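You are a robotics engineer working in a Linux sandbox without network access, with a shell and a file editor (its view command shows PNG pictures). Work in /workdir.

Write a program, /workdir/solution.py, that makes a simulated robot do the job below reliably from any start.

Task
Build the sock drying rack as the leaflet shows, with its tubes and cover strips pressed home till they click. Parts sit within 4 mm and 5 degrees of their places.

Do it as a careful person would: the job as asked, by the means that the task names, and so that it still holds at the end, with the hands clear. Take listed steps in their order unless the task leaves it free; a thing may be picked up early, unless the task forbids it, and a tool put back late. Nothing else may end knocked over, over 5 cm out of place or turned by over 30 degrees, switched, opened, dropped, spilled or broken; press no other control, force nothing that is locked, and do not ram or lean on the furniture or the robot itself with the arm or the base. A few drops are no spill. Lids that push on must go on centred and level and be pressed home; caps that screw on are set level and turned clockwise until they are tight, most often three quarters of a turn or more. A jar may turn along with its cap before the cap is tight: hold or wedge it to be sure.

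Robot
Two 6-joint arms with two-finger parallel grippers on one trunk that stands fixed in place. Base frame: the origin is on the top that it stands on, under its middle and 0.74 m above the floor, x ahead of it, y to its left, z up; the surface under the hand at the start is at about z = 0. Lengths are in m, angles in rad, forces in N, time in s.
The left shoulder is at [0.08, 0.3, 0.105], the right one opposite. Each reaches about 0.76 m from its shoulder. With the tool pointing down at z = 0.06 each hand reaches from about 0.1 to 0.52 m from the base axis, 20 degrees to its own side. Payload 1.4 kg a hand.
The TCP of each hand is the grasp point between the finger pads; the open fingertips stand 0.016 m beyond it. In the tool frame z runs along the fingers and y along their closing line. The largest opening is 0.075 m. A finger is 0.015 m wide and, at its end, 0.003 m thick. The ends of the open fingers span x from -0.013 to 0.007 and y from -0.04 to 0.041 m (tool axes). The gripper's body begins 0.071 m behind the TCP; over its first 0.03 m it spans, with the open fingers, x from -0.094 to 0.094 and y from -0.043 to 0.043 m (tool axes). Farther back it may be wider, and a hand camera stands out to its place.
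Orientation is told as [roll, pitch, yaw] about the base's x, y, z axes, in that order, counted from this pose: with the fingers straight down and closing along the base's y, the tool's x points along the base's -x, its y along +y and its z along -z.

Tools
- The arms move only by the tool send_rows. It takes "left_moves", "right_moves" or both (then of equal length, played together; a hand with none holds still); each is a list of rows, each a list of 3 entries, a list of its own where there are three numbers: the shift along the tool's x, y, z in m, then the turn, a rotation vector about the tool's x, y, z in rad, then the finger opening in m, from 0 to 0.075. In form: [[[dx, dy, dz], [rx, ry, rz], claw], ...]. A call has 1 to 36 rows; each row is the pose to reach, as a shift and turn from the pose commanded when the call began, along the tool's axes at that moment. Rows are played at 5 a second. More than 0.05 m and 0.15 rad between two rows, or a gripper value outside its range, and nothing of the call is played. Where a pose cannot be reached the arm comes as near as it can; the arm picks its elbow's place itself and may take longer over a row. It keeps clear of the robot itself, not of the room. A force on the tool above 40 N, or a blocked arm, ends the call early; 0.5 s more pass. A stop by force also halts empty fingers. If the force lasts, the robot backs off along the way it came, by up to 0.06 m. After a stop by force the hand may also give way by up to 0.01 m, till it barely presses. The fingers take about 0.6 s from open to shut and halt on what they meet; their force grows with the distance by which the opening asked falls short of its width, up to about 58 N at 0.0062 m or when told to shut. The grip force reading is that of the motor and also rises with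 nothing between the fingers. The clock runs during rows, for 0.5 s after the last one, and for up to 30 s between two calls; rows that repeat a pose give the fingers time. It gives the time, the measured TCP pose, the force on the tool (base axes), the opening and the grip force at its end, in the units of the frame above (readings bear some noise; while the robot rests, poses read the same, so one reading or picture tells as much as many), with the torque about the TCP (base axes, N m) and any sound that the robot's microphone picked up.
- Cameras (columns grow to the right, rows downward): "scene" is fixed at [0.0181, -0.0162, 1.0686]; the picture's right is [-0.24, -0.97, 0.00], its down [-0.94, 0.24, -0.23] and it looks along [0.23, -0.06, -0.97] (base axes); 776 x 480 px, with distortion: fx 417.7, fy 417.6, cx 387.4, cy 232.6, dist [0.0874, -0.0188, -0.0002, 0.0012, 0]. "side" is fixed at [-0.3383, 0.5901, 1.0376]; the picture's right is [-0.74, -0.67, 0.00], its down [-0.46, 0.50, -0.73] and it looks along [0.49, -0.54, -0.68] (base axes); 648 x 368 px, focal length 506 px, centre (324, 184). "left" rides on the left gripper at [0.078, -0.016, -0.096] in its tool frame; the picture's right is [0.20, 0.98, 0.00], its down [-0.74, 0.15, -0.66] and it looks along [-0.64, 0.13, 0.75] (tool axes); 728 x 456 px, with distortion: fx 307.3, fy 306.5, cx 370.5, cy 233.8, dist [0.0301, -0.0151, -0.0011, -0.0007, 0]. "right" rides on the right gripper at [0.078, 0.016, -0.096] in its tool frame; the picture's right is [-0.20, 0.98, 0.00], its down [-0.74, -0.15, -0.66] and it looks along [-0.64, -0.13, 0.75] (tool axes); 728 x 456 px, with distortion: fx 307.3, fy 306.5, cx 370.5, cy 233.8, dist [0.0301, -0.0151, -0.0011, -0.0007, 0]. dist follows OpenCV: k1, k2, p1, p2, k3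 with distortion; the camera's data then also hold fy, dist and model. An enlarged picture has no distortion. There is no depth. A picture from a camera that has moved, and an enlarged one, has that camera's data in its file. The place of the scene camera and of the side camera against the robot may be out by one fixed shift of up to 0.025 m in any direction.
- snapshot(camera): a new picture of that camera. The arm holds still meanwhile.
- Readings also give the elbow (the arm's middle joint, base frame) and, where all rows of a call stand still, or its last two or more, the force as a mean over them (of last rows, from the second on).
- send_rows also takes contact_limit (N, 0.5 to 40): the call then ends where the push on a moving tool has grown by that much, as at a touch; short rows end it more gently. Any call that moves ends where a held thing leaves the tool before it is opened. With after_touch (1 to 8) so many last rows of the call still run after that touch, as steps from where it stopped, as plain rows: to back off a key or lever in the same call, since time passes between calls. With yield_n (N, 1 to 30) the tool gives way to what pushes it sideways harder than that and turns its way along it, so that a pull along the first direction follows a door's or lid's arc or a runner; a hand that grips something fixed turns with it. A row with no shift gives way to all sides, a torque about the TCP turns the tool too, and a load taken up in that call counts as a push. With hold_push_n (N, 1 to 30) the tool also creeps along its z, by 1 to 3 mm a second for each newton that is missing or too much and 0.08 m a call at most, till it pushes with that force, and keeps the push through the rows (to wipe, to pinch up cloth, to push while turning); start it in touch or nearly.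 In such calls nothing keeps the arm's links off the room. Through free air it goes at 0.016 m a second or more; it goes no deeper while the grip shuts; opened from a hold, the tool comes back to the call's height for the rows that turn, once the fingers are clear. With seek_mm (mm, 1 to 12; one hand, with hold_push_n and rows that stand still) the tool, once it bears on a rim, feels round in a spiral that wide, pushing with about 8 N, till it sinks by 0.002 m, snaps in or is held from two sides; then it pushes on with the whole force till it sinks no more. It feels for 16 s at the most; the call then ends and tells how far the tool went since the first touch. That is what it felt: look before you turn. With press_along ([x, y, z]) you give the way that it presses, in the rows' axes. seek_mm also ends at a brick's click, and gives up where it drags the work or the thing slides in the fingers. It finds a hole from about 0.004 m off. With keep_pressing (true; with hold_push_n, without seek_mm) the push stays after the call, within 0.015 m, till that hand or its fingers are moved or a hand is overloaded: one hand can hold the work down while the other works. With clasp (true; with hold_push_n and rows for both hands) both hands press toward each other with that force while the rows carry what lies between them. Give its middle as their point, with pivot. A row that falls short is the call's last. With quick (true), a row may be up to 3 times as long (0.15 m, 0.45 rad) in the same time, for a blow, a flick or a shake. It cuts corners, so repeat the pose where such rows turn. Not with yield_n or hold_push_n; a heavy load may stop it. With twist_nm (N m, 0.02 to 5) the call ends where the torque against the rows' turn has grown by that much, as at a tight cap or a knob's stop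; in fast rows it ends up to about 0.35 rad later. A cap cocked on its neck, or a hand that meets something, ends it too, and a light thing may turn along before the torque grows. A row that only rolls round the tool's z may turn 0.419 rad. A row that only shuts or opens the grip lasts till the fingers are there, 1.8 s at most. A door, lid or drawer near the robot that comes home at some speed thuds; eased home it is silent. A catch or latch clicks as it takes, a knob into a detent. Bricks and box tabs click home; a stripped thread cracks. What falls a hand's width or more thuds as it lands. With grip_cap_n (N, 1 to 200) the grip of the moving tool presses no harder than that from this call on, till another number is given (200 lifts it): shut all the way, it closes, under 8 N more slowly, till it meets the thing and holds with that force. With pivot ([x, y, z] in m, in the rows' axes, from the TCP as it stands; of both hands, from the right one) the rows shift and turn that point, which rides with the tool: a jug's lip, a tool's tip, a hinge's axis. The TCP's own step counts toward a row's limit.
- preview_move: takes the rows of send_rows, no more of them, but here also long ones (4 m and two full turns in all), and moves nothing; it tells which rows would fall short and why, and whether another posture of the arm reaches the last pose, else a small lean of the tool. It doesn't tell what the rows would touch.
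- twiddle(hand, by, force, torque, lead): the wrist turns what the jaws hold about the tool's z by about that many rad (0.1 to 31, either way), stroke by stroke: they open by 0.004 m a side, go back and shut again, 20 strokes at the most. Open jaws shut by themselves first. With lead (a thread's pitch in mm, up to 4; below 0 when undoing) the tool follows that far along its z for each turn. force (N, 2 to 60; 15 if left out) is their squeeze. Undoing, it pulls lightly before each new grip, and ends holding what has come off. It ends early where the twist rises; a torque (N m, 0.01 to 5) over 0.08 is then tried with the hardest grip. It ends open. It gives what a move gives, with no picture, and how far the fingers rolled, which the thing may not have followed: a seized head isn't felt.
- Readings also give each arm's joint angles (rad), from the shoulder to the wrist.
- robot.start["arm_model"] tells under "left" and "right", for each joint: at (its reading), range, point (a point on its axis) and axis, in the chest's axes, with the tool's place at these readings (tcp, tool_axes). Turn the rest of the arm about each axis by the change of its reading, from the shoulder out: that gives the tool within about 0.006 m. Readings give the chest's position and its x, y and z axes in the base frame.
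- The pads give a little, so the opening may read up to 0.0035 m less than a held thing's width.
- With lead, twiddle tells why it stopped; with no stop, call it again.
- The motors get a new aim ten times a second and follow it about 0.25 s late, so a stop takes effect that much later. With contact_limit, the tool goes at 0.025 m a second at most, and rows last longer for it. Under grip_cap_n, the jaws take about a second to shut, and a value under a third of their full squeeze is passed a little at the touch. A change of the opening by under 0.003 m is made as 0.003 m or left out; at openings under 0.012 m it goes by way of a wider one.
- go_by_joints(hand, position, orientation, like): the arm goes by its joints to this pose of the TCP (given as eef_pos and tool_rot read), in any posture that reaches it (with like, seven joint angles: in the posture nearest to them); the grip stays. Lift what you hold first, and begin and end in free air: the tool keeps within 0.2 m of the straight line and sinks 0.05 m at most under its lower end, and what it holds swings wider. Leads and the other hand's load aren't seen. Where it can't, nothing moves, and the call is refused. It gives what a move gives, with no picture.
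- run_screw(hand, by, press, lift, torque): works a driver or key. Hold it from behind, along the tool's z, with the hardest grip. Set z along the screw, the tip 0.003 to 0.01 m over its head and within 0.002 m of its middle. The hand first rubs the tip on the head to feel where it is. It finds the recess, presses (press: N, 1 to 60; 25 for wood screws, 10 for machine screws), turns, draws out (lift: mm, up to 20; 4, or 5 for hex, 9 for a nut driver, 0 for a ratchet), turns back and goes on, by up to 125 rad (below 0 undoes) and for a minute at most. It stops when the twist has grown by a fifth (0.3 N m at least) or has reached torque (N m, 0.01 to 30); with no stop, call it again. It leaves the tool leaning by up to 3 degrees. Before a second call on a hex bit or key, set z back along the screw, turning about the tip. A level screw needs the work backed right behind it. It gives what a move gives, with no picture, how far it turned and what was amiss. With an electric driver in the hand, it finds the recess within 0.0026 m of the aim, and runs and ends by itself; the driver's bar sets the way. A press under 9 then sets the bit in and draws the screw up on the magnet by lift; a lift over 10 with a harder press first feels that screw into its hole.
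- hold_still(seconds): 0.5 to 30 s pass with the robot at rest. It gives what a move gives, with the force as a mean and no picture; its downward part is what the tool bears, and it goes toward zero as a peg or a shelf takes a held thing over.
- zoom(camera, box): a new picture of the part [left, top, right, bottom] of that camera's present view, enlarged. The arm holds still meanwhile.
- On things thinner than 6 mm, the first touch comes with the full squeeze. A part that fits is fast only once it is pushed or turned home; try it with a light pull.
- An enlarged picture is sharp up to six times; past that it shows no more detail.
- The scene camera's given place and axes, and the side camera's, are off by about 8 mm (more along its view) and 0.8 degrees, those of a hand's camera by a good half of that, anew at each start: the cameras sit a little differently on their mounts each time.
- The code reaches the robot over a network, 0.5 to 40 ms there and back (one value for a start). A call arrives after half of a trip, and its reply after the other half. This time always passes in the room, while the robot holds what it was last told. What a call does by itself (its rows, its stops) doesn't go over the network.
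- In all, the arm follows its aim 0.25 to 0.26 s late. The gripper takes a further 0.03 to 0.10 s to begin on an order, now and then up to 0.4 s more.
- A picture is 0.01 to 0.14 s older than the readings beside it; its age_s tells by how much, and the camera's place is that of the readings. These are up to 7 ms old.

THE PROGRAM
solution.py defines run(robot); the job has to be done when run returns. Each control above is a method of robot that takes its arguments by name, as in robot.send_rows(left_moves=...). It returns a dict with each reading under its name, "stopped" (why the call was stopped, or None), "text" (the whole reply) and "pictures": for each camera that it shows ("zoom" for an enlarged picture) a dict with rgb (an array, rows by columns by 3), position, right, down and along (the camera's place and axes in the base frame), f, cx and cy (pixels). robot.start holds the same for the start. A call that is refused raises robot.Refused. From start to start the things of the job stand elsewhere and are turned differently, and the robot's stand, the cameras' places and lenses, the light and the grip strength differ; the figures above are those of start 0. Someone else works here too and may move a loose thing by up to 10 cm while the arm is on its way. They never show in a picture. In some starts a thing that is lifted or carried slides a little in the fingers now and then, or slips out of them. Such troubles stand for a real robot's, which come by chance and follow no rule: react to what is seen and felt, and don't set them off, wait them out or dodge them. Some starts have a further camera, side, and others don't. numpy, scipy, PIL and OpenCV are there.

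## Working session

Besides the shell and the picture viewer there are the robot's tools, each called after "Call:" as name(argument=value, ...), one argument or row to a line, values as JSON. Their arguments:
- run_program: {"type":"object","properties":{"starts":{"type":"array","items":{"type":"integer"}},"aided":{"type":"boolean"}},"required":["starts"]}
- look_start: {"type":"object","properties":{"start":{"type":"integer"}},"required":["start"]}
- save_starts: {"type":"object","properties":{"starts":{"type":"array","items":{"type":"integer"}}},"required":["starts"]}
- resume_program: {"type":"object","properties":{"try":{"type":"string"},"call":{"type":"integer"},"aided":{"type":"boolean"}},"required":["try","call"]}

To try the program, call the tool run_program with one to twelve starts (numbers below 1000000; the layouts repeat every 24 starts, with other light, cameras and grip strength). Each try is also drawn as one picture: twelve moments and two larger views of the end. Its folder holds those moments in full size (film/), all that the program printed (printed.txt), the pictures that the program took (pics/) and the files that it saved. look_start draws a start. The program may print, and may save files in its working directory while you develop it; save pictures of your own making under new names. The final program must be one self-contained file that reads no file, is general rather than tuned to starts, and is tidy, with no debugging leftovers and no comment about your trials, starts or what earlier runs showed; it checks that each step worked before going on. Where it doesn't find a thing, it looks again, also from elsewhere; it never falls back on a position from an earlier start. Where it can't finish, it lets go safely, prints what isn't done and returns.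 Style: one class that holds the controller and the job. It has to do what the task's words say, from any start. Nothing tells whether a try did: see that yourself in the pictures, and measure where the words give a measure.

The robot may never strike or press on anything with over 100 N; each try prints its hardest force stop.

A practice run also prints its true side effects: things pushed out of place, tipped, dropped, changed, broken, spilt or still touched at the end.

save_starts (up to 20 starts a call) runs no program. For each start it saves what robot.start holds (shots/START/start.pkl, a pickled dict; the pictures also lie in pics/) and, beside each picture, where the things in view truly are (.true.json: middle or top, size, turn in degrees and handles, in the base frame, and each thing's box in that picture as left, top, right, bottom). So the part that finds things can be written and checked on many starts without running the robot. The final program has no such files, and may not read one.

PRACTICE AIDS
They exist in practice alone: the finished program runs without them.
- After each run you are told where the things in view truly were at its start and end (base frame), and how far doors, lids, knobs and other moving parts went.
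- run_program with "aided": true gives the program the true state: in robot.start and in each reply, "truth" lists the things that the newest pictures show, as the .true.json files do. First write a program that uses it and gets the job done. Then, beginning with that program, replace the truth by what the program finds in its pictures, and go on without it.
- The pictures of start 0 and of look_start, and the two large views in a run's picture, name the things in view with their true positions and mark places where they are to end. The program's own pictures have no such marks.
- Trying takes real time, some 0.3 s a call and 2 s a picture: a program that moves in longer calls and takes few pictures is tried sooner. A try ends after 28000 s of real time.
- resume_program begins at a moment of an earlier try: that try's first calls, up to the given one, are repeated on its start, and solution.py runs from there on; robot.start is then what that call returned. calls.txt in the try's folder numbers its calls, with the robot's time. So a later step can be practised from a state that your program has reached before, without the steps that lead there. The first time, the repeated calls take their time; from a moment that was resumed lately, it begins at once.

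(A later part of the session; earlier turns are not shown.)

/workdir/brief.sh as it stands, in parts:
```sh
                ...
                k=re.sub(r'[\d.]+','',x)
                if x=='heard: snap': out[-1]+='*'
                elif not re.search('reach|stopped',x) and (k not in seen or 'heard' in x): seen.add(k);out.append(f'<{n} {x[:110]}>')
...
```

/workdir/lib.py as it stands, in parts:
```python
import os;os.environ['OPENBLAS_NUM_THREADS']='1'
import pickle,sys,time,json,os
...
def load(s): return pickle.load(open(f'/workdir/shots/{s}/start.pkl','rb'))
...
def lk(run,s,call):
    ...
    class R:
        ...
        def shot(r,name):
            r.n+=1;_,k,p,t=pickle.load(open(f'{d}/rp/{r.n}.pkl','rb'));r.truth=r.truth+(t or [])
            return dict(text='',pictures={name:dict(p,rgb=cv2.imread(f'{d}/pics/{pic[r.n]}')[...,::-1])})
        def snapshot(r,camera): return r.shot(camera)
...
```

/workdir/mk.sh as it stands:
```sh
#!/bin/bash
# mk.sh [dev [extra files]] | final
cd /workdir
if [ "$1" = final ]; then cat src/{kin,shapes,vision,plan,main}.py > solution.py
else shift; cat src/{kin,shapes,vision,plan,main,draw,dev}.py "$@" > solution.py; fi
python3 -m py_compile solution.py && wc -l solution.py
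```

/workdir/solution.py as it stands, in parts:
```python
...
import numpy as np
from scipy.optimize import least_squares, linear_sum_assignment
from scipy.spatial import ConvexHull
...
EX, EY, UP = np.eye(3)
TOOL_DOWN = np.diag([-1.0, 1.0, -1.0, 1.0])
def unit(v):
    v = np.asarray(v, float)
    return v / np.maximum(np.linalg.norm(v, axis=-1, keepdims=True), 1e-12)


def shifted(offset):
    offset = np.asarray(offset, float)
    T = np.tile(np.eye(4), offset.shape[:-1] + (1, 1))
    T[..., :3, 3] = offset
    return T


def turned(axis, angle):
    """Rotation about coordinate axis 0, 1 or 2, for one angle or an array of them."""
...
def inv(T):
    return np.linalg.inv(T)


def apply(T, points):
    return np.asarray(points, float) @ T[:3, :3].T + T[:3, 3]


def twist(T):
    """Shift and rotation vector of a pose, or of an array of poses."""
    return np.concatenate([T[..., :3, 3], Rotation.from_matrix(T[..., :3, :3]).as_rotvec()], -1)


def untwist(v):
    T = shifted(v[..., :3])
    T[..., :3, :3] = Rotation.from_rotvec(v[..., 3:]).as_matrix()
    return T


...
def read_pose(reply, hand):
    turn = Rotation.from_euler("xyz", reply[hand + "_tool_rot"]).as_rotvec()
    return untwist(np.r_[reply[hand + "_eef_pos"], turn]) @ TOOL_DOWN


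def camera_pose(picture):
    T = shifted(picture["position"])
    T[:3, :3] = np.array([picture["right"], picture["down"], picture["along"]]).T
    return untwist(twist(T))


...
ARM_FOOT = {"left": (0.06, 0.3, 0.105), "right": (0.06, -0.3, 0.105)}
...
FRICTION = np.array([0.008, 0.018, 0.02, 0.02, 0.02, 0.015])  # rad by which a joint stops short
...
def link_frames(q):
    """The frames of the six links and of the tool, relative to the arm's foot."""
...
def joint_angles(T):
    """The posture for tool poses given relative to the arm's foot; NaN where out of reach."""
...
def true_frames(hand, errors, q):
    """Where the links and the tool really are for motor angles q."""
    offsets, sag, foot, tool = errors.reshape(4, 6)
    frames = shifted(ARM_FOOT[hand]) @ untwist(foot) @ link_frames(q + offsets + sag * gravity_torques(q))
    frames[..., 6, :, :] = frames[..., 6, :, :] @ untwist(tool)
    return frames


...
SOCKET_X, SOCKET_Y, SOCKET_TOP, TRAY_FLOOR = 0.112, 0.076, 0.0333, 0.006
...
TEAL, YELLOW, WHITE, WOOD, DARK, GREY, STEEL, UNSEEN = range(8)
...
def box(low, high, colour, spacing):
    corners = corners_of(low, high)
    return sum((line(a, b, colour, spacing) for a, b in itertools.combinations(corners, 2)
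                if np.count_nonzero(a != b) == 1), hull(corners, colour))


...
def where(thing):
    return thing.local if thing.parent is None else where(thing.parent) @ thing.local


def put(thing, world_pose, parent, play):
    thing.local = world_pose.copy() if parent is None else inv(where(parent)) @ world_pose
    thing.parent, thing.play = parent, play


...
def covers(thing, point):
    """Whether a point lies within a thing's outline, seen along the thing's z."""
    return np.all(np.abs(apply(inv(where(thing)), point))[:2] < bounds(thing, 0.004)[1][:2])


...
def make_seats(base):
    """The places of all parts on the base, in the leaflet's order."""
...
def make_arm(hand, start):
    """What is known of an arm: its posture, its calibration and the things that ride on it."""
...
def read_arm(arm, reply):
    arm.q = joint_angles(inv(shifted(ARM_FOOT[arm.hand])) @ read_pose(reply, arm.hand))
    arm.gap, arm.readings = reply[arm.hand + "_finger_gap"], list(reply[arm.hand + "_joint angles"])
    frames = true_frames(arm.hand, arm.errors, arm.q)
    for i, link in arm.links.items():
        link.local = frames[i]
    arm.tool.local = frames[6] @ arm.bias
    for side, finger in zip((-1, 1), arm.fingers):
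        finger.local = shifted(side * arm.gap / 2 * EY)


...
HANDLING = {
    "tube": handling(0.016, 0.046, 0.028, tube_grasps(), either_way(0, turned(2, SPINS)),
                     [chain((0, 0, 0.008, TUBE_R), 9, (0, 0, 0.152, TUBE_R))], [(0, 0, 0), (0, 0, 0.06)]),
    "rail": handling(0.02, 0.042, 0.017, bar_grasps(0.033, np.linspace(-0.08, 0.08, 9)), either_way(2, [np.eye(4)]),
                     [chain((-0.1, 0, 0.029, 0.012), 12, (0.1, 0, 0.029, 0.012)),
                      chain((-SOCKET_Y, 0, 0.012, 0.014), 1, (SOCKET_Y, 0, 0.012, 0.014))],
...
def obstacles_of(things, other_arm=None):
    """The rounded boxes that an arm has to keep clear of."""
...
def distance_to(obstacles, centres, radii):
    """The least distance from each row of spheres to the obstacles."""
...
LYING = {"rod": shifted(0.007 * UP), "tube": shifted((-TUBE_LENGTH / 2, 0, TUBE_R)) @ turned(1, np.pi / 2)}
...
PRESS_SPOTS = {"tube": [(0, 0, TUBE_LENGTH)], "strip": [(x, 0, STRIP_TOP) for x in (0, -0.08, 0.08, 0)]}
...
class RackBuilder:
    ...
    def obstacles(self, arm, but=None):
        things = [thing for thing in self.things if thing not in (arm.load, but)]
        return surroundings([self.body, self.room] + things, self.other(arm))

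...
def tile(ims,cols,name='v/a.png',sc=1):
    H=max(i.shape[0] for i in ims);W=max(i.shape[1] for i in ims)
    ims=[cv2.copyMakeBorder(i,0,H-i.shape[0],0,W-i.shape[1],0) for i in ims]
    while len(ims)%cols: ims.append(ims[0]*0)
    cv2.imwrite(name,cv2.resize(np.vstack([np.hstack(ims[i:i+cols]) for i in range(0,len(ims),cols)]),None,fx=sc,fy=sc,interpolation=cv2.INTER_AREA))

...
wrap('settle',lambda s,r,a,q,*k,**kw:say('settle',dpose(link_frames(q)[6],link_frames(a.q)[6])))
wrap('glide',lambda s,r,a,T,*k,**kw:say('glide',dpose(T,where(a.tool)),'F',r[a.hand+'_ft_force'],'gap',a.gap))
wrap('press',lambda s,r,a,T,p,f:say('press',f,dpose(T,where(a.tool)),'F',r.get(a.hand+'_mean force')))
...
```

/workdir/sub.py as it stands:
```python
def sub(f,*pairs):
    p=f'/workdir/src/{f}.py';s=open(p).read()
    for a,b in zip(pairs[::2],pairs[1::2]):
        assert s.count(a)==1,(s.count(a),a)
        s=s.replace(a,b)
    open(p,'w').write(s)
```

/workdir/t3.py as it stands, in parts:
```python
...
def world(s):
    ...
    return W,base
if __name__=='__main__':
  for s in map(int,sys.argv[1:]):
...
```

Call:
run_program(
  starts=[96,98,99,100,102,104,106,108,109,115,117,118],
  aided=true,
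)

```text
start 96: the program ran to its end; ended at 7 s after 2 calls; force stops 0; side effects: none; picture: runs/019_start96/film.png
truly, at the start (base frame, m): rack base middle [0.306, -0.188, 0.017], turned -178.0 degrees; notched rail middle [0.338, -0.447, 0.024], turned -7.0 degrees; notched rail middle [0.4, -0.47, 0.024], turned 0.0 degrees; drying rod middle [0.132, 0.109, 0.023], turned -103.0 degrees; drying rod middle [0.165, 0.101, 0.023], turned -103.0 degrees; drying rod middle [0.198, 0.094, 0.023], turned -103.0 degrees; drying rod middle [0.231, 0.086, 0.023], turned -103.0 degrees; drying rod middle [0.264, 0.079, 0.023], turned -103.0 degrees; drying rod middle [0.298, 0.071, 0.023], turned -103.0 degrees; upright tube middle [0.476, -0.413, 0.085], turned -95.0 degrees; upright tube middle [0.471, -0.473, 0.085], turned -95.0 degrees; upright tube middle [0.466, -0.533, 0.085], turned -95.0 degrees; upright tube middle [0.461, -0.593, 0.085], turned -95.0 degrees; cover strip middle [0.118, -0.434, 0.005], turned -92.0 degrees; cover strip middle [0.271, -0.458, 0.005], turned 5.0 degrees; small hanger middle [0.447, 0.525, 0.005], turned -90.0 degrees
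truly, at the end (base frame, m): rack base middle [0.306, -0.188, 0.017], turned -178.0 degrees; notched rail middle [0.338, -0.447, 0.024], turned -7.0 degrees; notched rail middle [0.4, -0.47, 0.024], turned 0.0 degrees; drying rod middle [0.132, 0.109, 0.023], turned -103.0 degrees; drying rod middle [0.165, 0.101, 0.023], turned -103.0 degrees; drying rod middle [0.198, 0.094, 0.023], turned -103.0 degrees; drying rod middle [0.231, 0.086, 0.023], turned -103.0 degrees; drying rod middle [0.264, 0.079, 0.023], turned -103.0 degrees; drying rod middle [0.298, 0.071, 0.023], turned -103.0 degrees; upright tube middle [0.476, -0.413, 0.085], turned -95.0 degrees; upright tube middle [0.471, -0.473, 0.085], turned -95.0 degrees; upright tube middle [0.466, -0.533, 0.085], turned -95.0 degrees; upright tube middle [0.461, -0.593, 0.085], turned -95.0 degrees; cover strip middle [0.118, -0.434, 0.005], turned -92.0 degrees; cover strip middle [0.271, -0.458, 0.005], turned 5.0 degrees; small hanger middle [0.447, 0.525, 0.005], turned -90.0 degrees
    ~~~~~~~~~~~~~^^^
    _assert_stacked_square(a)
    ~~~~~~~~~~~~~~~~~~~~~~^^^
    raise LinAlgError('%d-dimensional array given. Array must be '
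            'at least two-dimensional' % a.ndim)
numpy.linalg.LinAlgError: 1-dimensional array given. Array must be at least two-dimensional

real 5 cpu 1 {'send_rows': (2, 4)}

start 98: the program ran to its end; ended at 7 s after 2 calls; force stops 0; side effects: none; picture: runs/019_start98/film.png
truly, at the start (base frame, m): rack base middle [0.266, 0.066, 0.017], turned -2.0 degrees; notched rail middle [0.35, -0.37, 0.024], turned -177.0 degrees; notched rail middle [0.408, -0.254, 0.024], turned 1.0 degrees; drying rod middle [0.284, 0.321, 0.023], turned -57.0 degrees; drying rod middle [0.313, 0.34, 0.023], turned -57.0 degrees; drying rod middle [0.341, 0.358, 0.023], turned -57.0 degrees; drying rod middle [0.37, 0.377, 0.023], turned -57.0 degrees; drying rod middle [0.398, 0.396, 0.023], turned -57.0 degrees; drying rod middle [0.426, 0.414, 0.023], turned -57.0 degrees; upright tube middle [0.479, -0.212, 0.085], turned -85.0 degrees; upright tube middle [0.484, -0.272, 0.085], turned -85.0 degrees; upright tube middle [0.489, -0.332, 0.085], turned -85.0 degrees; upright tube middle [0.495, -0.392, 0.085], turned -85.0 degrees; cover strip middle [0.08, -0.153, 0.005], turned 49.0 degrees; cover strip middle [0.244, -0.257, 0.005], turned -26.0 degrees; tube holder middle [0.487, -0.302, 0.016], turned -85.0 degrees
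truly, at the end (base frame, m): rack base middle [0.266, 0.066, 0.017], turned -2.0 degrees; notched rail middle [0.35, -0.37, 0.024], turned -177.0 degrees; notched rail middle [0.408, -0.254, 0.024], turned 1.0 degrees; drying rod middle [0.284, 0.321, 0.023], turned -57.0 degrees; drying rod middle [0.313, 0.34, 0.023], turned -57.0 degrees; drying rod middle [0.341, 0.358, 0.023], turned -57.0 degrees; drying rod middle [0.37, 0.377, 0.023], turned -57.0 degrees; drying rod middle [0.398, 0.396, 0.023], turned -57.0 degrees; drying rod middle [0.426, 0.414, 0.023], turned -57.0 degrees; upright tube middle [0.479, -0.212, 0.085], turned -85.0 degrees; upright tube middle [0.484, -0.272, 0.085], turned -85.0 degrees; upright tube middle [0.489, -0.332, 0.085], turned -85.0 degrees; upright tube middle [0.495, -0.392, 0.085], turned -85.0 degrees; cover strip middle [0.08, -0.153, 0.005], turned 49.0 degrees; cover strip middle [0.244, -0.257, 0.005], turned -26.0 degrees; rod rest middle [0.356, 0.368, 0.013], turned -57.0 degrees
    ~~~~~~~~~~~~~^^^
    _assert_stacked_square(a)
    ~~~~~~~~~~~~~~~~~~~~~~^^^
    raise LinAlgError('%d-dimensional array given. Array must be '
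            'at least two-dimensional' % a.ndim)
numpy.linalg.LinAlgError: 1-dimensional array given. Array must be at least two-dimensional

real 5 cpu 1 {'send_rows': (2, 4)}

start 99: the program ran to its end; ended at 7 s after 2 calls; force stops 0; side effects: none; picture: runs/019_start99/film.png
truly, at the start (base frame, m): rack base middle [0.25, -0.168, 0.017], turned -78.0 degrees; notched rail middle [0.349, -0.5, 0.024], turned 4.0 degrees; notched rail middle [0.4, -0.47, 0.024], turned 0.0 degrees; drying rod middle [0.255, 0.163, 0.023], turned -81.0 degrees; drying rod middle [0.289, 0.168, 0.023], turned -81.0 degrees; drying rod middle [0.322, 0.174, 0.023], turned -81.0 degrees; drying rod middle [0.356, 0.179, 0.023], turned -81.0 degrees; drying rod middle [0.389, 0.185, 0.023], turned -81.0 degrees; drying rod middle [0.423, 0.19, 0.023], turned -81.0 degrees; upright tube middle [0.487, -0.368, 0.085], turned -97.0 degrees; upright tube middle [0.484, -0.427, 0.085], turned -93.0 degrees; upright tube middle [0.482, -0.487, 0.085], turned -93.0 degrees; upright tube middle [0.479, -0.547, 0.085], turned -93.0 degrees; cover strip middle [0.145, -0.523, 0.005], turned -56.0 degrees; cover strip middle [0.291, -0.45, 0.005], turned 4.0 degrees; rod rest middle [0.34, 0.177, 0.013], turned -81.0 degrees
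truly, at the end (base frame, m): rack base middle [0.25, -0.168, 0.017], turned -78.0 degrees; notched rail middle [0.349, -0.5, 0.024], turned 4.0 degrees; notched rail middle [0.4, -0.47, 0.024], turned 0.0 degrees; drying rod middle [0.255, 0.163, 0.023], turned -81.0 degrees; drying rod middle [0.289, 0.168, 0.023], turned -81.0 degrees; drying rod middle [0.322, 0.174, 0.023], turned -81.0 degrees; drying rod middle [0.356, 0.179, 0.023], turned -81.0 degrees; drying rod middle [0.389, 0.185, 0.023], turned -81.0 degrees; drying rod middle [0.423, 0.19, 0.023], turned -81.0 degrees; upright tube middle [0.487, -0.368, 0.085], turned -97.0 degrees; upright tube middle [0.484, -0.427, 0.085], turned -93.0 degrees; upright tube middle [0.482, -0.487, 0.085], turned -93.0 degrees; upright tube middle [0.479, -0.547, 0.085], turned -93.0 degrees; cover strip middle [0.145, -0.523, 0.005], turned -56.0 degrees; cover strip middle [0.291, -0.45, 0.005], turned 4.0 degrees; rod rest middle [0.34, 0.177, 0.013], turned -81.0 degrees
    ~~~~~~~~~~~~~^^^
    _assert_stacked_square(a)
    ~~~~~~~~~~~~~~~~~~~~~~^^^
    raise LinAlgError('%d-dimensional array given. Array must be '
            'at least two-dimensional' % a.ndim)
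numpy.linalg.LinAlgError: 1-dimensional array given. Array must be at least two-dimensional

real 4 cpu 1 {'send_rows': (2, 4)}

start 100: the program ran to its end; ended at 7 s after 2 calls; force stops 0; side effects: none; picture: runs/019_start100/film.png
truly, at the start (base frame, m): rack base middle [0.364, 0.123, 0.017], turned 105.0 degrees; notched rail middle [0.344, -0.215, 0.024], turned 1.0 degrees; notched rail middle [0.398, -0.179, 0.024], turned -3.0 degrees; drying rod middle [0.154, 0.486, 0.023], turned -102.0 degrees; drying rod middle [0.187, 0.48, 0.023], turned -102.0 degrees; drying rod middle [0.221, 0.473, 0.023], turned -102.0 degrees; drying rod middle [0.254, 0.466, 0.023], turned -102.0 degrees; drying rod middle [0.287, 0.459, 0.023], turned -102.0 degrees; drying rod middle [0.321, 0.452, 0.023], turned -102.0 degrees; upright tube middle [0.479, -0.121, 0.085], turned -85.0 degrees; upright tube middle [0.484, -0.181, 0.085], turned -85.0 degrees; upright tube middle [0.489, -0.241, 0.085], turned -85.0 degrees; upright tube middle [0.494, -0.301, 0.085], turned -85.0 degrees; cover strip middle [0.078, -0.041, 0.005], turned -179.0 degrees; cover strip middle [0.239, -0.246, 0.005], turned 168.0 degrees; rod rest middle [0.238, 0.469, 0.013], turned -102.0 degrees
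truly, at the end (base frame, m): rack base middle [0.364, 0.123, 0.017], turned 105.0 degrees; notched rail middle [0.344, -0.215, 0.024], turned 1.0 degrees; notched rail middle [0.398, -0.179, 0.024], turned -3.0 degrees; drying rod middle [0.154, 0.486, 0.023], turned -102.0 degrees; drying rod middle [0.187, 0.48, 0.023], turned -102.0 degrees; drying rod middle [0.221, 0.473, 0.023], turned -102.0 degrees; drying rod middle [0.254, 0.466, 0.023], turned -102.0 degrees; drying rod middle [0.287, 0.459, 0.023], turned -102.0 degrees; drying rod middle [0.321, 0.452, 0.023], turned -102.0 degrees; upright tube middle [0.479, -0.121, 0.085], turned -85.0 degrees; upright tube middle [0.484, -0.181, 0.085], turned -85.0 degrees; upright tube middle [0.489, -0.241, 0.085], turned -85.0 degrees; upright tube middle [0.494, -0.301, 0.085], turned -85.0 degrees; cover strip middle [0.078, -0.041, 0.005], turned -179.0 degrees; cover strip middle [0.239, -0.246, 0.005], turned 168.0 degrees; rod rest middle [0.238, 0.469, 0.013], turned -102.0 degrees
    ~~~~~~~~~~~~~^^^
    _assert_stacked_square(a)
    ~~~~~~~~~~~~~~~~~~~~~~^^^
    raise LinAlgError('%d-dimensional array given. Array must be '
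            'at least two-dimensional' % a.ndim)
numpy.linalg.LinAlgError: 1-dimensional array given. Array must be at least two-dimensional

real 5 cpu 1 {'send_rows': (2, 4)}

start 102: the program ran to its end; ended at 7 s after 2 calls; force stops 0; side effects: none; picture: runs/019_start102/film.png
truly, at the start (base frame, m): rack base middle [0.343, -0.128, 0.017], turned -84.0 degrees; notched rail middle [0.307, -0.474, 0.024], turned 154.0 degrees; notched rail middle [0.401, -0.427, 0.024], turned 2.0 degrees; drying rod middle [0.272, 0.22, 0.023], turned -87.0 degrees; drying rod middle [0.306, 0.222, 0.023], turned -87.0 degrees; drying rod middle [0.34, 0.223, 0.023], turned -87.0 degrees; drying rod middle [0.374, 0.225, 0.023], turned -87.0 degrees; drying rod middle [0.408, 0.227, 0.023], turned -87.0 degrees; drying rod middle [0.442, 0.229, 0.023], turned -87.0 degrees; upright tube middle [0.484, -0.369, 0.085], turned -94.0 degrees; upright tube middle [0.479, -0.429, 0.085], turned -94.0 degrees; upright tube middle [0.474, -0.489, 0.085], turned -94.0 degrees; upright tube middle [0.47, -0.548, 0.085], turned -94.0 degrees; cover strip middle [0.21, -0.42, 0.005], turned 0.0 degrees; cover strip middle [0.141, -0.274, 0.005], turned 176.0 degrees; rod rest middle [0.358, 0.224, 0.013], turned -87.0 degrees
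truly, at the end (base frame, m): rack base middle [0.343, -0.128, 0.017], turned -84.0 degrees; notched rail middle [0.307, -0.474, 0.024], turned 154.0 degrees; notched rail middle [0.401, -0.427, 0.024], turned 2.0 degrees; drying rod middle [0.272, 0.22, 0.023], turned -87.0 degrees; drying rod middle [0.306, 0.222, 0.023], turned -87.0 degrees; drying rod middle [0.34, 0.223, 0.023], turned -87.0 degrees; drying rod middle [0.374, 0.225, 0.023], turned -87.0 degrees; drying rod middle [0.408, 0.227, 0.023], turned -87.0 degrees; drying rod middle [0.442, 0.229, 0.023], turned -87.0 degrees; upright tube middle [0.484, -0.369, 0.085], turned -94.0 degrees; upright tube middle [0.479, -0.429, 0.085], turned -94.0 degrees; upright tube middle [0.474, -0.489, 0.085], turned -94.0 degrees; upright tube middle [0.47, -0.548, 0.085], turned -94.0 degrees; cover strip middle [0.21, -0.42, 0.005], turned 0.0 degrees; cover strip middle [0.141, -0.274, 0.005], turned 176.0 degrees; rod rest middle [0.358, 0.224, 0.013], turned -87.0 degrees
    ~~~~~~~~~~~~~^^^
    _assert_stacked_square(a)
    ~~~~~~~~~~~~~~~~~~~~~~^^^
    raise LinAlgError('%d-dimensional array given. Array must be '
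            'at least two-dimensional' % a.ndim)
numpy.linalg.LinAlgError: 1-dimensional array given. Array must be at least two-dimensional

real 5 cpu 1 {'send_rows': (2, 4)}

start 104: the program ran to its end; ended at 7 s after 2 calls; force stops 0; side effects: none; picture: runs/019_start104/film.png
truly, at the start (base frame, m): rack base middle [0.32, 0.128, 0.017], turned -88.0 degrees; notched rail middle [0.337, -0.199, 0.024], turned -1.0 degrees; notched rail middle [0.383, -0.212, 0.024], turned 1.0 degrees; drying rod middle [0.186, 0.495, 0.023], turned -112.0 degrees; drying rod middle [0.217, 0.482, 0.023], turned -112.0 degrees; drying rod middle [0.249, 0.469, 0.023], turned -112.0 degrees; drying rod middle [0.28, 0.457, 0.023], turned -112.0 degrees; drying rod middle [0.312, 0.444, 0.023], turned -112.0 degrees; drying rod middle [0.343, 0.431, 0.023], turned -112.0 degrees; upright tube middle [0.493, -0.108, 0.085], turned -89.0 degrees; upright tube middle [0.494, -0.168, 0.085], turned -89.0 degrees; upright tube middle [0.495, -0.229, 0.085], turned -100.0 degrees; upright tube middle [0.495, -0.288, 0.085], turned -89.0 degrees; cover strip middle [0.086, -0.034, 0.005], turned -172.0 degrees; cover strip middle [0.282, -0.154, 0.005], turned 1.0 degrees; tube holder middle [0.494, -0.198, 0.016], turned -89.0 degrees
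truly, at the end (base frame, m): rack base middle [0.32, 0.128, 0.017], turned -88.0 degrees; notched rail middle [0.337, -0.199, 0.024], turned -1.0 degrees; notched rail middle [0.383, -0.212, 0.024], turned 1.0 degrees; drying rod middle [0.186, 0.495, 0.023], turned -112.0 degrees; drying rod middle [0.217, 0.482, 0.023], turned -112.0 degrees; drying rod middle [0.249, 0.469, 0.023], turned -112.0 degrees; drying rod middle [0.28, 0.457, 0.023], turned -112.0 degrees; drying rod middle [0.312, 0.444, 0.023], turned -112.0 degrees; drying rod middle [0.343, 0.431, 0.023], turned -112.0 degrees; upright tube middle [0.493, -0.108, 0.085], turned -89.0 degrees; upright tube middle [0.494, -0.168, 0.085], turned -89.0 degrees; upright tube middle [0.495, -0.229, 0.085], turned -100.0 degrees; upright tube middle [0.495, -0.288, 0.085], turned -89.0 degrees; cover strip middle [0.086, -0.034, 0.005], turned -172.0 degrees; cover strip middle [0.282, -0.154, 0.005], turned 1.0 degrees; tube holder middle [0.494, -0.198, 0.016], turned -89.0 degrees
    ~~~~~~~~~~~~~^^^
    _assert_stacked_square(a)
    ~~~~~~~~~~~~~~~~~~~~~~^^^
    raise LinAlgError('%d-dimensional array given. Array must be '
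            'at least two-dimensional' % a.ndim)
numpy.linalg.LinAlgError: 1-dimensional array given. Array must be at least two-dimensional

real 5 cpu 1 {'send_rows': (2, 5)}

start 106: the program ran to its end; ended at 7 s after 2 calls; force stops 0; side effects: none; picture: runs/019_start106/film.png
truly, at the start (base frame, m): rack base middle [0.243, -0.343, 0.017], turned -91.0 degrees; notched rail middle [0.055, -0.646, 0.024], turned -8.0 degrees; notched rail middle [0.276, -0.751, 0.024], turned -177.0 degrees; drying rod middle [0.221, 0.005, 0.023], turned -95.0 degrees; drying rod middle [0.254, 0.002, 0.023], turned -95.0 degrees; drying rod middle [0.288, -0.001, 0.023], turned -95.0 degrees; drying rod middle [0.322, -0.004, 0.023], turned -95.0 degrees; drying rod middle [0.356, -0.007, 0.023], turned -95.0 degrees; drying rod middle [0.39, -0.01, 0.023], turned -95.0 degrees; upright tube middle [0.408, -0.585, 0.085], turned -67.0 degrees; upright tube middle [0.431, -0.64, 0.085], turned -67.0 degrees; upright tube middle [0.455, -0.695, 0.085], turned -67.0 degrees; upright tube middle [0.478, -0.751, 0.085], turned -67.0 degrees; cover strip middle [0.123, -0.619, 0.005], turned -7.0 degrees; cover strip middle [0.223, -0.615, 0.005], turned 5.0 degrees; small hanger middle [0.397, 0.375, 0.005], turned -90.0 degrees
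truly, at the end (base frame, m): rack base middle [0.243, -0.343, 0.017], turned -91.0 degrees; notched rail middle [0.055, -0.646, 0.024], turned -8.0 degrees; notched rail middle [0.276, -0.751, 0.024], turned -177.0 degrees; drying rod middle [0.221, 0.005, 0.023], turned -95.0 degrees; drying rod middle [0.254, 0.002, 0.023], turned -95.0 degrees; drying rod middle [0.288, -0.001, 0.023], turned -95.0 degrees; drying rod middle [0.322, -0.004, 0.023], turned -95.0 degrees; drying rod middle [0.356, -0.007, 0.023], turned -95.0 degrees; drying rod middle [0.39, -0.01, 0.023], turned -95.0 degrees; upright tube middle [0.408, -0.585, 0.085], turned -67.0 degrees; upright tube middle [0.431, -0.64, 0.085], turned -67.0 degrees; upright tube middle [0.455, -0.695, 0.085], turned -67.0 degrees; upright tube middle [0.478, -0.751, 0.085], turned -67.0 degrees; cover strip middle [0.123, -0.619, 0.005], turned -7.0 degrees; cover strip middle [0.223, -0.615, 0.005], turned 5.0 degrees; leaflet middle [0.596, -0.203, 0.133], turned -95.0 degrees
    ~~~~~~~~~~~~~^^^
    _assert_stacked_square(a)
    ~~~~~~~~~~~~~~~~~~~~~~^^^
    raise LinAlgError('%d-dimensional array given. Array must be '
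            'at least two-dimensional' % a.ndim)
numpy.linalg.LinAlgError: 1-dimensional array given. Array must be at least two-dimensional

real 4 cpu 1 {'send_rows': (2, 4)}

start 108: the program ran to its end; ended at 7 s after 2 calls; force stops 0; side effects: none; picture: runs/019_start108/film.png
truly, at the start (base frame, m): rack base middle [0.316, -0.335, 0.017], turned -88.0 degrees; notched rail middle [0.256, -0.635, 0.024], turned 180.0 degrees; notched rail middle [0.33, -0.661, 0.024], turned -9.0 degrees; drying rod middle [0.209, -0.033, 0.023], turned -74.0 degrees; drying rod middle [0.241, -0.024, 0.023], turned -74.0 degrees; drying rod middle [0.274, -0.014, 0.023], turned -74.0 degrees; drying rod middle [0.307, -0.005, 0.023], turned -74.0 degrees; drying rod middle [0.339, 0.005, 0.023], turned -74.0 degrees; drying rod middle [0.372, 0.014, 0.023], turned -74.0 degrees; upright tube middle [0.433, -0.559, 0.085], turned -95.0 degrees; upright tube middle [0.428, -0.619, 0.085], turned -95.0 degrees; upright tube middle [0.423, -0.679, 0.085], turned -95.0 degrees; upright tube middle [0.417, -0.738, 0.085], turned -95.0 degrees; cover strip middle [0.179, -0.608, 0.005], turned 161.0 degrees; cover strip middle [0.031, -0.512, 0.005], turned -14.0 degrees; small hanger middle [0.397, 0.375, 0.005], turned -90.0 degrees
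truly, at the end (base frame, m): rack base middle [0.316, -0.335, 0.017], turned -88.0 degrees; notched rail middle [0.256, -0.635, 0.024], turned 180.0 degrees; notched rail middle [0.33, -0.661, 0.024], turned -9.0 degrees; drying rod middle [0.209, -0.033, 0.023], turned -74.0 degrees; drying rod middle [0.241, -0.024, 0.023], turned -74.0 degrees; drying rod middle [0.274, -0.014, 0.023], turned -74.0 degrees; drying rod middle [0.307, -0.005, 0.023], turned -74.0 degrees; drying rod middle [0.339, 0.005, 0.023], turned -74.0 degrees; drying rod middle [0.372, 0.014, 0.023], turned -74.0 degrees; upright tube middle [0.433, -0.559, 0.085], turned -95.0 degrees; upright tube middle [0.428, -0.619, 0.085], turned -95.0 degrees; upright tube middle [0.423, -0.679, 0.085], turned -95.0 degrees; upright tube middle [0.417, -0.738, 0.085], turned -95.0 degrees; cover strip middle [0.179, -0.608, 0.005], turned 161.0 degrees; cover strip middle [0.031, -0.512, 0.005], turned -14.0 degrees; leaflet middle [0.582, -0.246, 0.133], turned -99.0 degrees
    ~~~~~~~~~~~~~^^^
    _assert_stacked_square(a)
    ~~~~~~~~~~~~~~~~~~~~~~^^^
    raise LinAlgError('%d-dimensional array given. Array must be '
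            'at least two-dimensional' % a.ndim)
numpy.linalg.LinAlgError: 1-dimensional array given. Array must be at least two-dimensional

real 4 cpu 1 {'send_rows': (2, 4)}

start 109: the program ran to its end; ended at 7 s after 2 calls; force stops 0; side effects: none; picture: runs/019_start109/film.png
truly, at the start (base frame, m): rack base middle [0.309, 0.238, 0.017], turned 6.0 degrees; notched rail middle [0.326, -0.129, 0.024], turned 1.0 degrees; notched rail middle [0.112, -0.01, 0.024], turned -173.0 degrees; drying rod middle [0.257, 0.573, 0.023], turned -106.0 degrees; drying rod middle [0.29, 0.564, 0.023], turned -106.0 degrees; drying rod middle [0.323, 0.554, 0.023], turned -106.0 degrees; drying rod middle [0.356, 0.545, 0.023], turned -106.0 degrees; drying rod middle [0.388, 0.536, 0.023], turned -106.0 degrees; drying rod middle [0.421, 0.527, 0.023], turned -106.0 degrees; upright tube middle [0.467, 0.033, 0.085], turned -89.0 degrees; upright tube middle [0.468, -0.027, 0.085], turned -89.0 degrees; upright tube middle [0.469, -0.087, 0.085], turned -89.0 degrees; upright tube middle [0.471, -0.147, 0.085], turned -89.0 degrees; cover strip middle [0.193, -0.076, 0.005], turned -8.0 degrees; cover strip middle [0.626, -0.063, 0.005], turned -177.0 degrees; rod rest middle [0.34, 0.55, 0.013], turned -106.0 degrees
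truly, at the end (base frame, m): rack base middle [0.309, 0.238, 0.017], turned 6.0 degrees; notched rail middle [0.326, -0.129, 0.024], turned 1.0 degrees; notched rail middle [0.112, -0.01, 0.024], turned -173.0 degrees; drying rod middle [0.257, 0.573, 0.023], turned -106.0 degrees; drying rod middle [0.29, 0.564, 0.023], turned -106.0 degrees; drying rod middle [0.323, 0.554, 0.023], turned -106.0 degrees; drying rod middle [0.356, 0.545, 0.023], turned -106.0 degrees; drying rod middle [0.388, 0.536, 0.023], turned -106.0 degrees; drying rod middle [0.421, 0.527, 0.023], turned -106.0 degrees; upright tube middle [0.467, 0.033, 0.085], turned -89.0 degrees; upright tube middle [0.468, -0.027, 0.085], turned -89.0 degrees; upright tube middle [0.469, -0.087, 0.085], turned -89.0 degrees; upright tube middle [0.471, -0.147, 0.085], turned -89.0 degrees; cover strip middle [0.193, -0.076, 0.005], turned -8.0 degrees; cover strip middle [0.626, -0.063, 0.005], turned -177.0 degrees; rod rest middle [0.34, 0.55, 0.013], turned -106.0 degrees
    ~~~~~~~~~~~~~^^^
    _assert_stacked_square(a)
    ~~~~~~~~~~~~~~~~~~~~~~^^^
    raise LinAlgError('%d-dimensional array given. Array must be '
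            'at least two-dimensional' % a.ndim)
numpy.linalg.LinAlgError: 1-dimensional array given. Array must be at least two-dimensional

real 4 cpu 1 {'send_rows': (2, 4)}

start 115: the program ran to its end; ended at 8 s after 2 calls; force stops 0; side effects: none; picture: runs/019_start115/film.png
truly, at the start (base frame, m): rack base middle [0.319, -0.243, 0.017], turned 179.0 degrees; notched rail middle [0.32, -0.477, 0.024], turned 160.0 degrees; notched rail middle [0.4, -0.57, 0.024], turned 0.0 degrees; drying rod middle [0.161, 0.048, 0.023], turned -66.0 degrees; drying rod middle [0.192, 0.062, 0.023], turned -66.0 degrees; drying rod middle [0.223, 0.076, 0.023], turned -66.0 degrees; drying rod middle [0.254, 0.089, 0.023], turned -66.0 degrees; drying rod middle [0.285, 0.103, 0.023], turned -66.0 degrees; drying rod middle [0.316, 0.117, 0.023], turned -66.0 degrees; upright tube middle [0.468, -0.471, 0.085], turned -84.0 degrees; upright tube middle [0.475, -0.53, 0.085], turned -84.0 degrees; upright tube middle [0.481, -0.59, 0.085], turned -84.0 degrees; upright tube middle [0.488, -0.65, 0.085], turned -84.0 degrees; cover strip middle [0.203, -0.485, 0.005], turned -16.0 degrees; cover strip middle [0.109, -0.493, 0.005], turned 169.0 degrees; small hanger middle [0.447, 0.425, 0.005], turned -90.0 degrees
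truly, at the end (base frame, m): rack base middle [0.319, -0.243, 0.017], turned 179.0 degrees; notched rail middle [0.32, -0.477, 0.024], turned 160.0 degrees; notched rail middle [0.4, -0.57, 0.024], turned 0.0 degrees; drying rod middle [0.161, 0.048, 0.023], turned -66.0 degrees; drying rod middle [0.192, 0.062, 0.023], turned -66.0 degrees; drying rod middle [0.223, 0.076, 0.023], turned -66.0 degrees; drying rod middle [0.254, 0.089, 0.023], turned -66.0 degrees; drying rod middle [0.285, 0.103, 0.023], turned -66.0 degrees; drying rod middle [0.316, 0.117, 0.023], turned -66.0 degrees; upright tube middle [0.468, -0.471, 0.085], turned -84.0 degrees; upright tube middle [0.475, -0.53, 0.085], turned -84.0 degrees; upright tube middle [0.481, -0.59, 0.085], turned -84.0 degrees; upright tube middle [0.488, -0.65, 0.085], turned -84.0 degrees; cover strip middle [0.203, -0.485, 0.005], turned -16.0 degrees; cover strip middle [0.109, -0.493, 0.005], turned 169.0 degrees; small hanger middle [0.447, 0.425, 0.005], turned -90.0 degrees
    ~~~~~~~~~~~~~^^^
    _assert_stacked_square(a)
    ~~~~~~~~~~~~~~~~~~~~~~^^^
    raise LinAlgError('%d-dimensional array given. Array must be '
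            'at least two-dimensional' % a.ndim)
numpy.linalg.LinAlgError: 1-dimensional array given. Array must be at least two-dimensional

real 5 cpu 1 {'send_rows': (2, 4)}

start 117: the program ran to its end; ended at 7 s after 2 calls; force stops 0; side effects: none; picture: runs/019_start117/film.png
truly, at the start (base frame, m): rack base middle [0.353, 0.172, 0.017], turned 2.0 degrees; notched rail middle [0.565, -0.106, 0.024], turned -11.0 degrees; notched rail middle [0.325, -0.118, 0.024], turned -1.0 degrees; drying rod middle [0.241, 0.59, 0.023], turned -115.0 degrees; drying rod middle [0.272, 0.575, 0.023], turned -115.0 degrees; drying rod middle [0.303, 0.561, 0.023], turned -115.0 degrees; drying rod middle [0.333, 0.547, 0.023], turned -115.0 degrees; drying rod middle [0.364, 0.532, 0.023], turned -115.0 degrees; drying rod middle [0.395, 0.518, 0.023], turned -115.0 degrees; upright tube middle [0.412, -0.006, 0.085], turned -90.0 degrees; upright tube middle [0.412, -0.066, 0.085], turned -90.0 degrees; upright tube middle [0.412, -0.126, 0.085], turned -90.0 degrees; upright tube middle [0.413, -0.186, 0.085], turned -90.0 degrees; cover strip middle [0.088, 0.002, 0.005], turned 179.0 degrees; cover strip middle [0.27, -0.109, 0.005], turned 2.0 degrees; tube holder middle [0.412, -0.096, 0.016], turned -90.0 degrees
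truly, at the end (base frame, m): rack base middle [0.353, 0.172, 0.017], turned 2.0 degrees; notched rail middle [0.565, -0.106, 0.024], turned -11.0 degrees; notched rail middle [0.325, -0.118, 0.024], turned -1.0 degrees; drying rod middle [0.241, 0.59, 0.023], turned -115.0 degrees; drying rod middle [0.272, 0.575, 0.023], turned -115.0 degrees; drying rod middle [0.303, 0.561, 0.023], turned -115.0 degrees; drying rod middle [0.333, 0.547, 0.023], turned -115.0 degrees; drying rod middle [0.364, 0.532, 0.023], turned -115.0 degrees; drying rod middle [0.395, 0.518, 0.023], turned -115.0 degrees; upright tube middle [0.412, -0.006, 0.085], turned -90.0 degrees; upright tube middle [0.412, -0.066, 0.085], turned -90.0 degrees; upright tube middle [0.412, -0.126, 0.085], turned -90.0 degrees; upright tube middle [0.413, -0.186, 0.085], turned -90.0 degrees; cover strip middle [0.088, 0.002, 0.005], turned 179.0 degrees; cover strip middle [0.27, -0.109, 0.005], turned 2.0 degrees; leaflet middle [0.655, 0.323, 0.133], turned -92.0 degrees
    ~~~~~~~~~~~~~^^^
    _assert_stacked_square(a)
    ~~~~~~~~~~~~~~~~~~~~~~^^^
    raise LinAlgError('%d-dimensional array given. Array must be '
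            'at least two-dimensional' % a.ndim)
numpy.linalg.LinAlgError: 1-dimensional array given. Array must be at least two-dimensional

real 5 cpu 1 {'send_rows': (2, 4)}

start 118: the program ran to its end; ended at 8 s after 2 calls; force stops 0; side effects: none; picture: runs/019_start118/film.png
truly, at the start (base frame, m): rack base middle [0.314, 0.128, 0.017], turned -89.0 degrees; notched rail middle [0.297, -0.147, 0.024], turned -13.0 degrees; notched rail middle [0.391, -0.14, 0.024], turned 3.0 degrees; drying rod middle [0.23, 0.482, 0.023], turned -102.0 degrees; drying rod middle [0.263, 0.475, 0.023], turned -102.0 degrees; drying rod middle [0.297, 0.468, 0.023], turned -102.0 degrees; drying rod middle [0.33, 0.461, 0.023], turned -102.0 degrees; drying rod middle [0.363, 0.455, 0.023], turned -102.0 degrees; drying rod middle [0.397, 0.448, 0.023], turned -102.0 degrees; upright tube middle [0.49, -0.013, 0.085], turned -94.0 degrees; upright tube middle [0.486, -0.073, 0.085], turned -94.0 degrees; upright tube middle [0.481, -0.133, 0.085], turned -94.0 degrees; upright tube middle [0.477, -0.193, 0.085], turned -94.0 degrees; cover strip middle [0.046, -0.104, 0.005], turned 71.0 degrees; cover strip middle [0.326, -0.359, 0.005], turned -103.0 degrees; rod rest middle [0.314, 0.465, 0.013], turned -102.0 degrees
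truly, at the end (base frame, m): rack base middle [0.314, 0.128, 0.017], turned -89.0 degrees; notched rail middle [0.297, -0.147, 0.024], turned -13.0 degrees; notched rail middle [0.391, -0.14, 0.024], turned 3.0 degrees; drying rod middle [0.23, 0.482, 0.023], turned -102.0 degrees; drying rod middle [0.263, 0.475, 0.023], turned -102.0 degrees; drying rod middle [0.297, 0.468, 0.023], turned -102.0 degrees; drying rod middle [0.33, 0.461, 0.023], turned -102.0 degrees; drying rod middle [0.363, 0.455, 0.023], turned -102.0 degrees; drying rod middle [0.397, 0.448, 0.023], turned -102.0 degrees; upright tube middle [0.49, -0.013, 0.085], turned -94.0 degrees; upright tube middle [0.486, -0.073, 0.085], turned -94.0 degrees; upright tube middle [0.481, -0.133, 0.085], turned -94.0 degrees; upright tube middle [0.477, -0.193, 0.085], turned -94.0 degrees; cover strip middle [0.046, -0.104, 0.005], turned 71.0 degrees; cover strip middle [0.326, -0.359, 0.005], turned -103.0 degrees; rod rest middle [0.314, 0.465, 0.013], turned -102.0 degrees
    ~~~~~~~~~~~~~^^^
    _assert_stacked_square(a)
    ~~~~~~~~~~~~~~~~~~~~~~^^^
    raise LinAlgError('%d-dimensional array given. Array must be '
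            'at least two-dimensional' % a.ndim)
numpy.linalg.LinAlgError: 1-dimensional array given. Array must be at least two-dimensional

real 5 cpu 1 {'send_rows': (2, 5)}
```

```bash
cd /workdir; rm -rf runs/019_*; PYTHONPATH=. python3 - <<'E'
from sub import sub
sub('plan','''    """The obstacles for an arm, and those of them that belong to the kit."""''','''    """The obstacles for an arm, and those of them that are no part of the robot."""''','''    obstacles.kit = obstacles_of([thing for thing in things if thing.kind not in ("body", "room")])''','''    obstacles.outer = obstacles_of([thing for thing in things if thing.kind != "body"])''','obstacles.kit,','obstacles.outer,')
E
cat > mock.py <<'E'
# crude offline stand-in for the robot (logic smoke test): mock.py S [fault ...]; faults: slide:N drop:N move:N (N = pick number)
import os,sys;os.environ['OPENBLAS_NUM_THREADS']='1'
from lib import *
from t3 import world
RGB=np.array([(35,110,105),(200,150,45),(200,185,175),(75,45,30),(35,30,28),(105,100,105),(125,115,110),(70,65,65)],np.float32)
TRUE={'base':('rack base',.017),'rail':('notched rail',.0235),'strip':('cover strip',.005),'rod':('drying rod',0),'tube':('upright tube',.08),'holder':('tube holder',.016)}
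def cloud(t): return apply(where(t),t.shape.edges[:,:3]),np.abs(t.shape.edges[:,6])*np.hypot(*(t.shape.edges[:,3:6]@where(t)[:2,:3].T).T)
def bottom(t): p,r=cloud(t);return (p[:,2]-r).min()
class Mock:
    class Refused(Exception): pass
    def __init__(m,s,faults):
        m.W,m.base=world(s);m.start=load(s);m.seats=make_seats(m.base);m.faults=faults;m.picks=0;m.t=0;m.rng=np.random.default_rng(s);m.due=None
        m.arms={h:make_arm(h,m.start) for h in ARM_FOOT};m.cams={k:dict(p) for k,p in m.start['pictures'].items()}
        for a in m.arms.values(): a.aim=link_frames(a.q)[6];m.pose(a,a.q)
        for k in('scene','left','right'): m.start['pictures'][k]=m.picture(k)
        m.start['truth']=m.truth()
    def truth(m): return [dict(name=TRUE[t.kind][0],centre=apply(where(t),(0,0,TRUE[t.kind][1])).round(3),tilt=round(np.degrees(np.arccos(min(1,abs(where(t)[2,2])))))) for t in m.W if t.kind in TRUE]
    def pose(m,a,q):
        a.q=q;F=true_frames(a.hand,a.errors,q)
        for i,l in a.links.items(): l.local=F[i]
        for s,f in zip((-1,1),a.fingers): f.local=shifted(s*a.gap/2*EY)
    def picture(m,k,box=None):
        p=dict(m.cams[k]);h,w=p['rgb'].shape[:2];p.pop('dist',0);p['fy']=p['f']
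        if box: z=w/(box[2]-box[0]);p.update(f=p['f']*z,fy=p['f']*z,cx=(p['cx']-box[0])*z,cy=(p['cy']-box[1])*z)
        C=camera_pose(p) if k=='scene' else where(m.arms[k].camera);v,u=np.mgrid[:h,:w]
        rays=np.float32(np.stack([(u-p['cx'])/p['f'],(v-p['cy'])/p['f'],np.ones((h,w))],-1));im=np.tile(np.float32([150,115,80]),(h,w,1));Z=np.full((h,w),9.)
        for t in m.W+[x for a in m.arms.values() for x in[*a.links.values(),*a.fingers]]:
            T=inv(where(t))@C
            for so in t.shape.solids:
                if not hasattr(so,'v'):
                    from scipy.spatial import HalfspaceIntersection as H;so.v=H(so.planes,__import__('scipy.optimize').optimize.linprog([0,0,0,-1],np.c_[so.planes[:,:3],np.ones(len(so.planes))],-so.planes[:,3],bounds=(None,None)).x[:3]).intersections
                V=apply(inv(T),so.v)
                if V[:,2].max()<.01: continue
                px=np.clip(V[:,:2]/np.maximum(V[:,2:],.005)*p['f']+(p['cx'],p['cy']),-2e4,2e4);lo=np.clip(px.min(0)-1,0,(w,h)).astype(int);hi=np.clip(px.max(0)+2,0,(w,h)).astype(int)
                if (hi<=lo).any(): continue
                M=np.zeros((hi-lo)[::-1],np.uint8);hl=cv2.convexHull(np.int32(px-lo+.5));cv2.fillConvexPoly(M,hl,1);cv2.polylines(M,[hl],True,1,2);i,j=np.nonzero(M);i+=lo[1];j+=lo[0]
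                N=np.float32(so.planes[:,:3]@T[:3,:3]);sl=rays[i,j]@N.T+1e-9;cut=-np.float32(so.planes@T[:,3])/sl;e=np.where(sl<0,cut,-9);f=e.argmax(1);e=e.max(1)
                ok=(e>0)&(e<np.where(sl>0,cut,9).min(1))&(e<Z[i,j]);col=RGB[GREY if t.kind=='base' and so.colour==UNSEEN else so.colour]
                Z[i[ok],j[ok]]=e[ok];im[i[ok],j[ok]]=col*(.9+.14*(N@C[:3,:3].T@unit((.3,.2,1))))[f[ok],None]
        return dict(p,rgb=np.uint8(np.clip(cv2.GaussianBlur(im,(0,0),.6),0,255)))
    def snapshot(m,camera): return dict(text='',pictures={camera:m.picture(camera)},truth=m.truth())
    def zoom(m,camera,box): return dict(text='',pictures={'zoom':m.picture(camera,box)},truth=m.truth())
    def reply(m,text=''):
        r=dict(text=text,stopped=None,time=m.t)
        for h,a in m.arms.items():
            T=shifted(ARM_FOOT[h])@link_frames(a.q)[6]@TOOL_DOWN
            r.update({h+'_eef_pos':T[:3,3],h+'_tool_rot':Rotation.from_matrix(T[:3,:3]).as_euler('xyz'),h+'_finger_gap':a.gap,h+'_joint angles':[0]*7,h+'_ft_force':0})
        return r
    def go_by_joints(m,hand,**k): a=m.arms[hand];a.aim=link_frames(a.q)[6];return m.reply()
    def hold_still(m,seconds): return m.reply()
    def seat_of(m,t):
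        c=apply(where(t),(0,0,TRUE[t.kind][1]));s=min(m.seats[t.kind],key=lambda s:np.linalg.norm(where(s)[:2,3]-c[:2]))
        return (s,c[2]-TRUE[t.kind][1]-where(s)[2,3]) if np.linalg.norm(where(s)[:2,3]-c[:2])<.006 else (None,bottom(t)+.003)
    def under(m,a):
        tip=apply(where(a.tool),(.0015,0,.0145))
        for t in m.W:
            if t.seat and t.kind in PRESS_SPOTS and a.gap<.002 and covers(t,tip) and (t.kind=='strip' or tip[2]<.17): return t,tip[2]-cloud(t)[0][:,2].max()
        return None,1
    def height(m,a): return m.seat_of(a.load)[1] if a.load else m.under(a)[1]
    def fall(m,a):
        t,a.load=a.load,None;s,z=m.seat_of(t);T=where(t);c=apply(T,(0,0,TRUE[t.kind][1]))
        if s and z<.01: put(t,where(s),None,None);t.seat=s
        elif t.kind=='tube' and z<.015 and abs(T[2,2])>.9: put(t,shifted([*c[:2],.005]),None,None)
        elif t.kind=='rod' and .015<c[2]<.03: put(t,T,None,None)
        else:
            x=T[:3,2 if t.kind=='tube' else 0];put(t,shifted([*c[:2],TRAY_FLOOR*covers(m.base,c)])@turned(2,np.arctan2(x[1],x[0]))@LYING.get(t.kind,np.eye(4)),None,None)
    def send_rows(m,**k):
        (key,rows),=k.items();a=m.arms[key[:-6]];A=a.aim;text='';assert len(rows)<=36
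        for d,r,o in rows:
            T=A@untwist(np.r_[d,r]);s=twist(inv(a.aim)@T);assert np.linalg.norm(s[:3])<.05 and np.linalg.norm(s[3:])<.15 and 0<=o<=.075
            a.aim=T;cmd=joint_angles(T);m.t+=.2
            if np.isnan(cmd).any(): continue
            q0,q1=a.q,np.clip(a.q,cmd-.7*FRICTION,cmd+.7*FRICTION);floor=min(m.height(a),0)-1e-5
            for f in np.linspace(1,0,21):
                m.pose(a,q0+f*(q1-q0))
                if m.height(a)>=floor: break
            t=a.load or m.under(a)[0]
            if f<1 and t and t.kind==('tube' if a.load else t.kind) and not t.clicks and np.abs(cmd-a.q).max()>.07 and m.seat_of(t)[0]: t.clicks=1;text='heard: snap'
            if a.load and o>a.gap: m.fall(a)
            if not a.load:
                for t in m.W:
                    if t.kind in m.seats and o<HANDLING[t.kind].width<a.gap and distance_to(obstacles_of([t]),apply(where(a.tool),[[(0,0,.008)]]),0)[0]<.006:
                        a.load=t;t.seat=None;t.clicks=0;put(t,where(t),a.tool,None);t.local[1,3]-=apply(t.local,(0,0,TRUE[t.kind][1]))[1];a.gap=HANDLING[t.kind].width-.001;m.picks+=1;m.due=m.t+m.rng.uniform(2.5,5);break
                else: a.gap=o
            if a.load and m.due and m.t>m.due:
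                m.due=None;t=a.load
                if f'slide:{m.picks}' in m.faults: t.local=t.local@shifted(-.017*(UP if t.kind=='tube' else EX))
                if f'drop:{m.picks}' in m.faults: m.fall(a);a.gap=0
                if f'move:{m.picks}' in m.faults: m.base.local=shifted((.03,.02,0))@m.base.local@turned(2,.1);[put(x,where(x.seat),None,None) for x in m.W if x.seat]
        m.pose(a,a.q);m.t+=.5;return m.reply(text)
if __name__=='__main__':
    s=int(sys.argv[1]);m=Mock(s,sys.argv[2:]);code=open('solution.py').read();d=f'runs/000_start{s}';os.system(f'rm -rf {d}');os.makedirs(d);os.chdir(d)
    G={};exec(compile(code,'/workdir/solution.py','exec'),G);G['run'](m);print('mock',s,'seated',sum(bool(t.seat) for t in m.W),'clicks',sum(t.clicks for t in m.W))
E
./mk.sh dev; (timeout 570 python3 mock.py 7 > v/o1.txt 2>&1 & timeout 570 python3 mock.py 2 slide:1 slide:5 > v/o2.txt 2>&1; wait); tail -qn 8 v/o1.txt v/o2.txt | cut -c1-200; ./brief.sh 0
```

```text
1802 solution.py
the tube does not go in
the tube does not go in
the tube does not go in
the tube does not go in
the tube does not go in
not done: ['tube', 'tube', 'tube', 'rail', 'rail', 'rod', 'rod', 'rod', 'rod', 'rod', 'rod', 'strip', 'strip']
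real 115 cpu 115 {'send_rows': (268, 4), 'snapshotscene': (11, 1), 'zoomscene': (86, 9), 'snapshotleft': (5, 1), 'snapshotright': (74, 9), 'zoomleft': (65, 8)}
mock 7 seated 1 clicks 1
the tube does not go in
not done: ['tube', 'tube', 'tube', 'tube', 'rail', 'rail', 'rod', 'rod', 'rod', 'rod', 'rod', 'rod', 'strip', 'strip']
real 73 cpu 73 {'send_rows': (217, 4), 'snapshotscene': (7, 0), 'zoomscene': (54, 4), 'snapshotleft': (18, 2), 'snapshotright': (33, 4), 'zoomleft': (24, 3), 'zoomright': (11, 1)}
mock 2 seated 0 clicks 0
000_start2 <1 > 45:r-tube M. 103:r-tube. 151:l-tube M. 210:l-tube. 256:r-tube. 304:r-tube M M M <361 the tube does not go in >
000_start7 <1 > 43:r-tube M M M <99 the tube does not go in >. 142:r-tube. 189:r-tube <201 there is no free way for the arm >*. 232:r-tube M M M <288 the tube does not go in > M M M <344 the tube does not go in > M M M <398 the tube does not go in > M M M <452 the tube does not go in > M M M <506 the tube does not go in >
```

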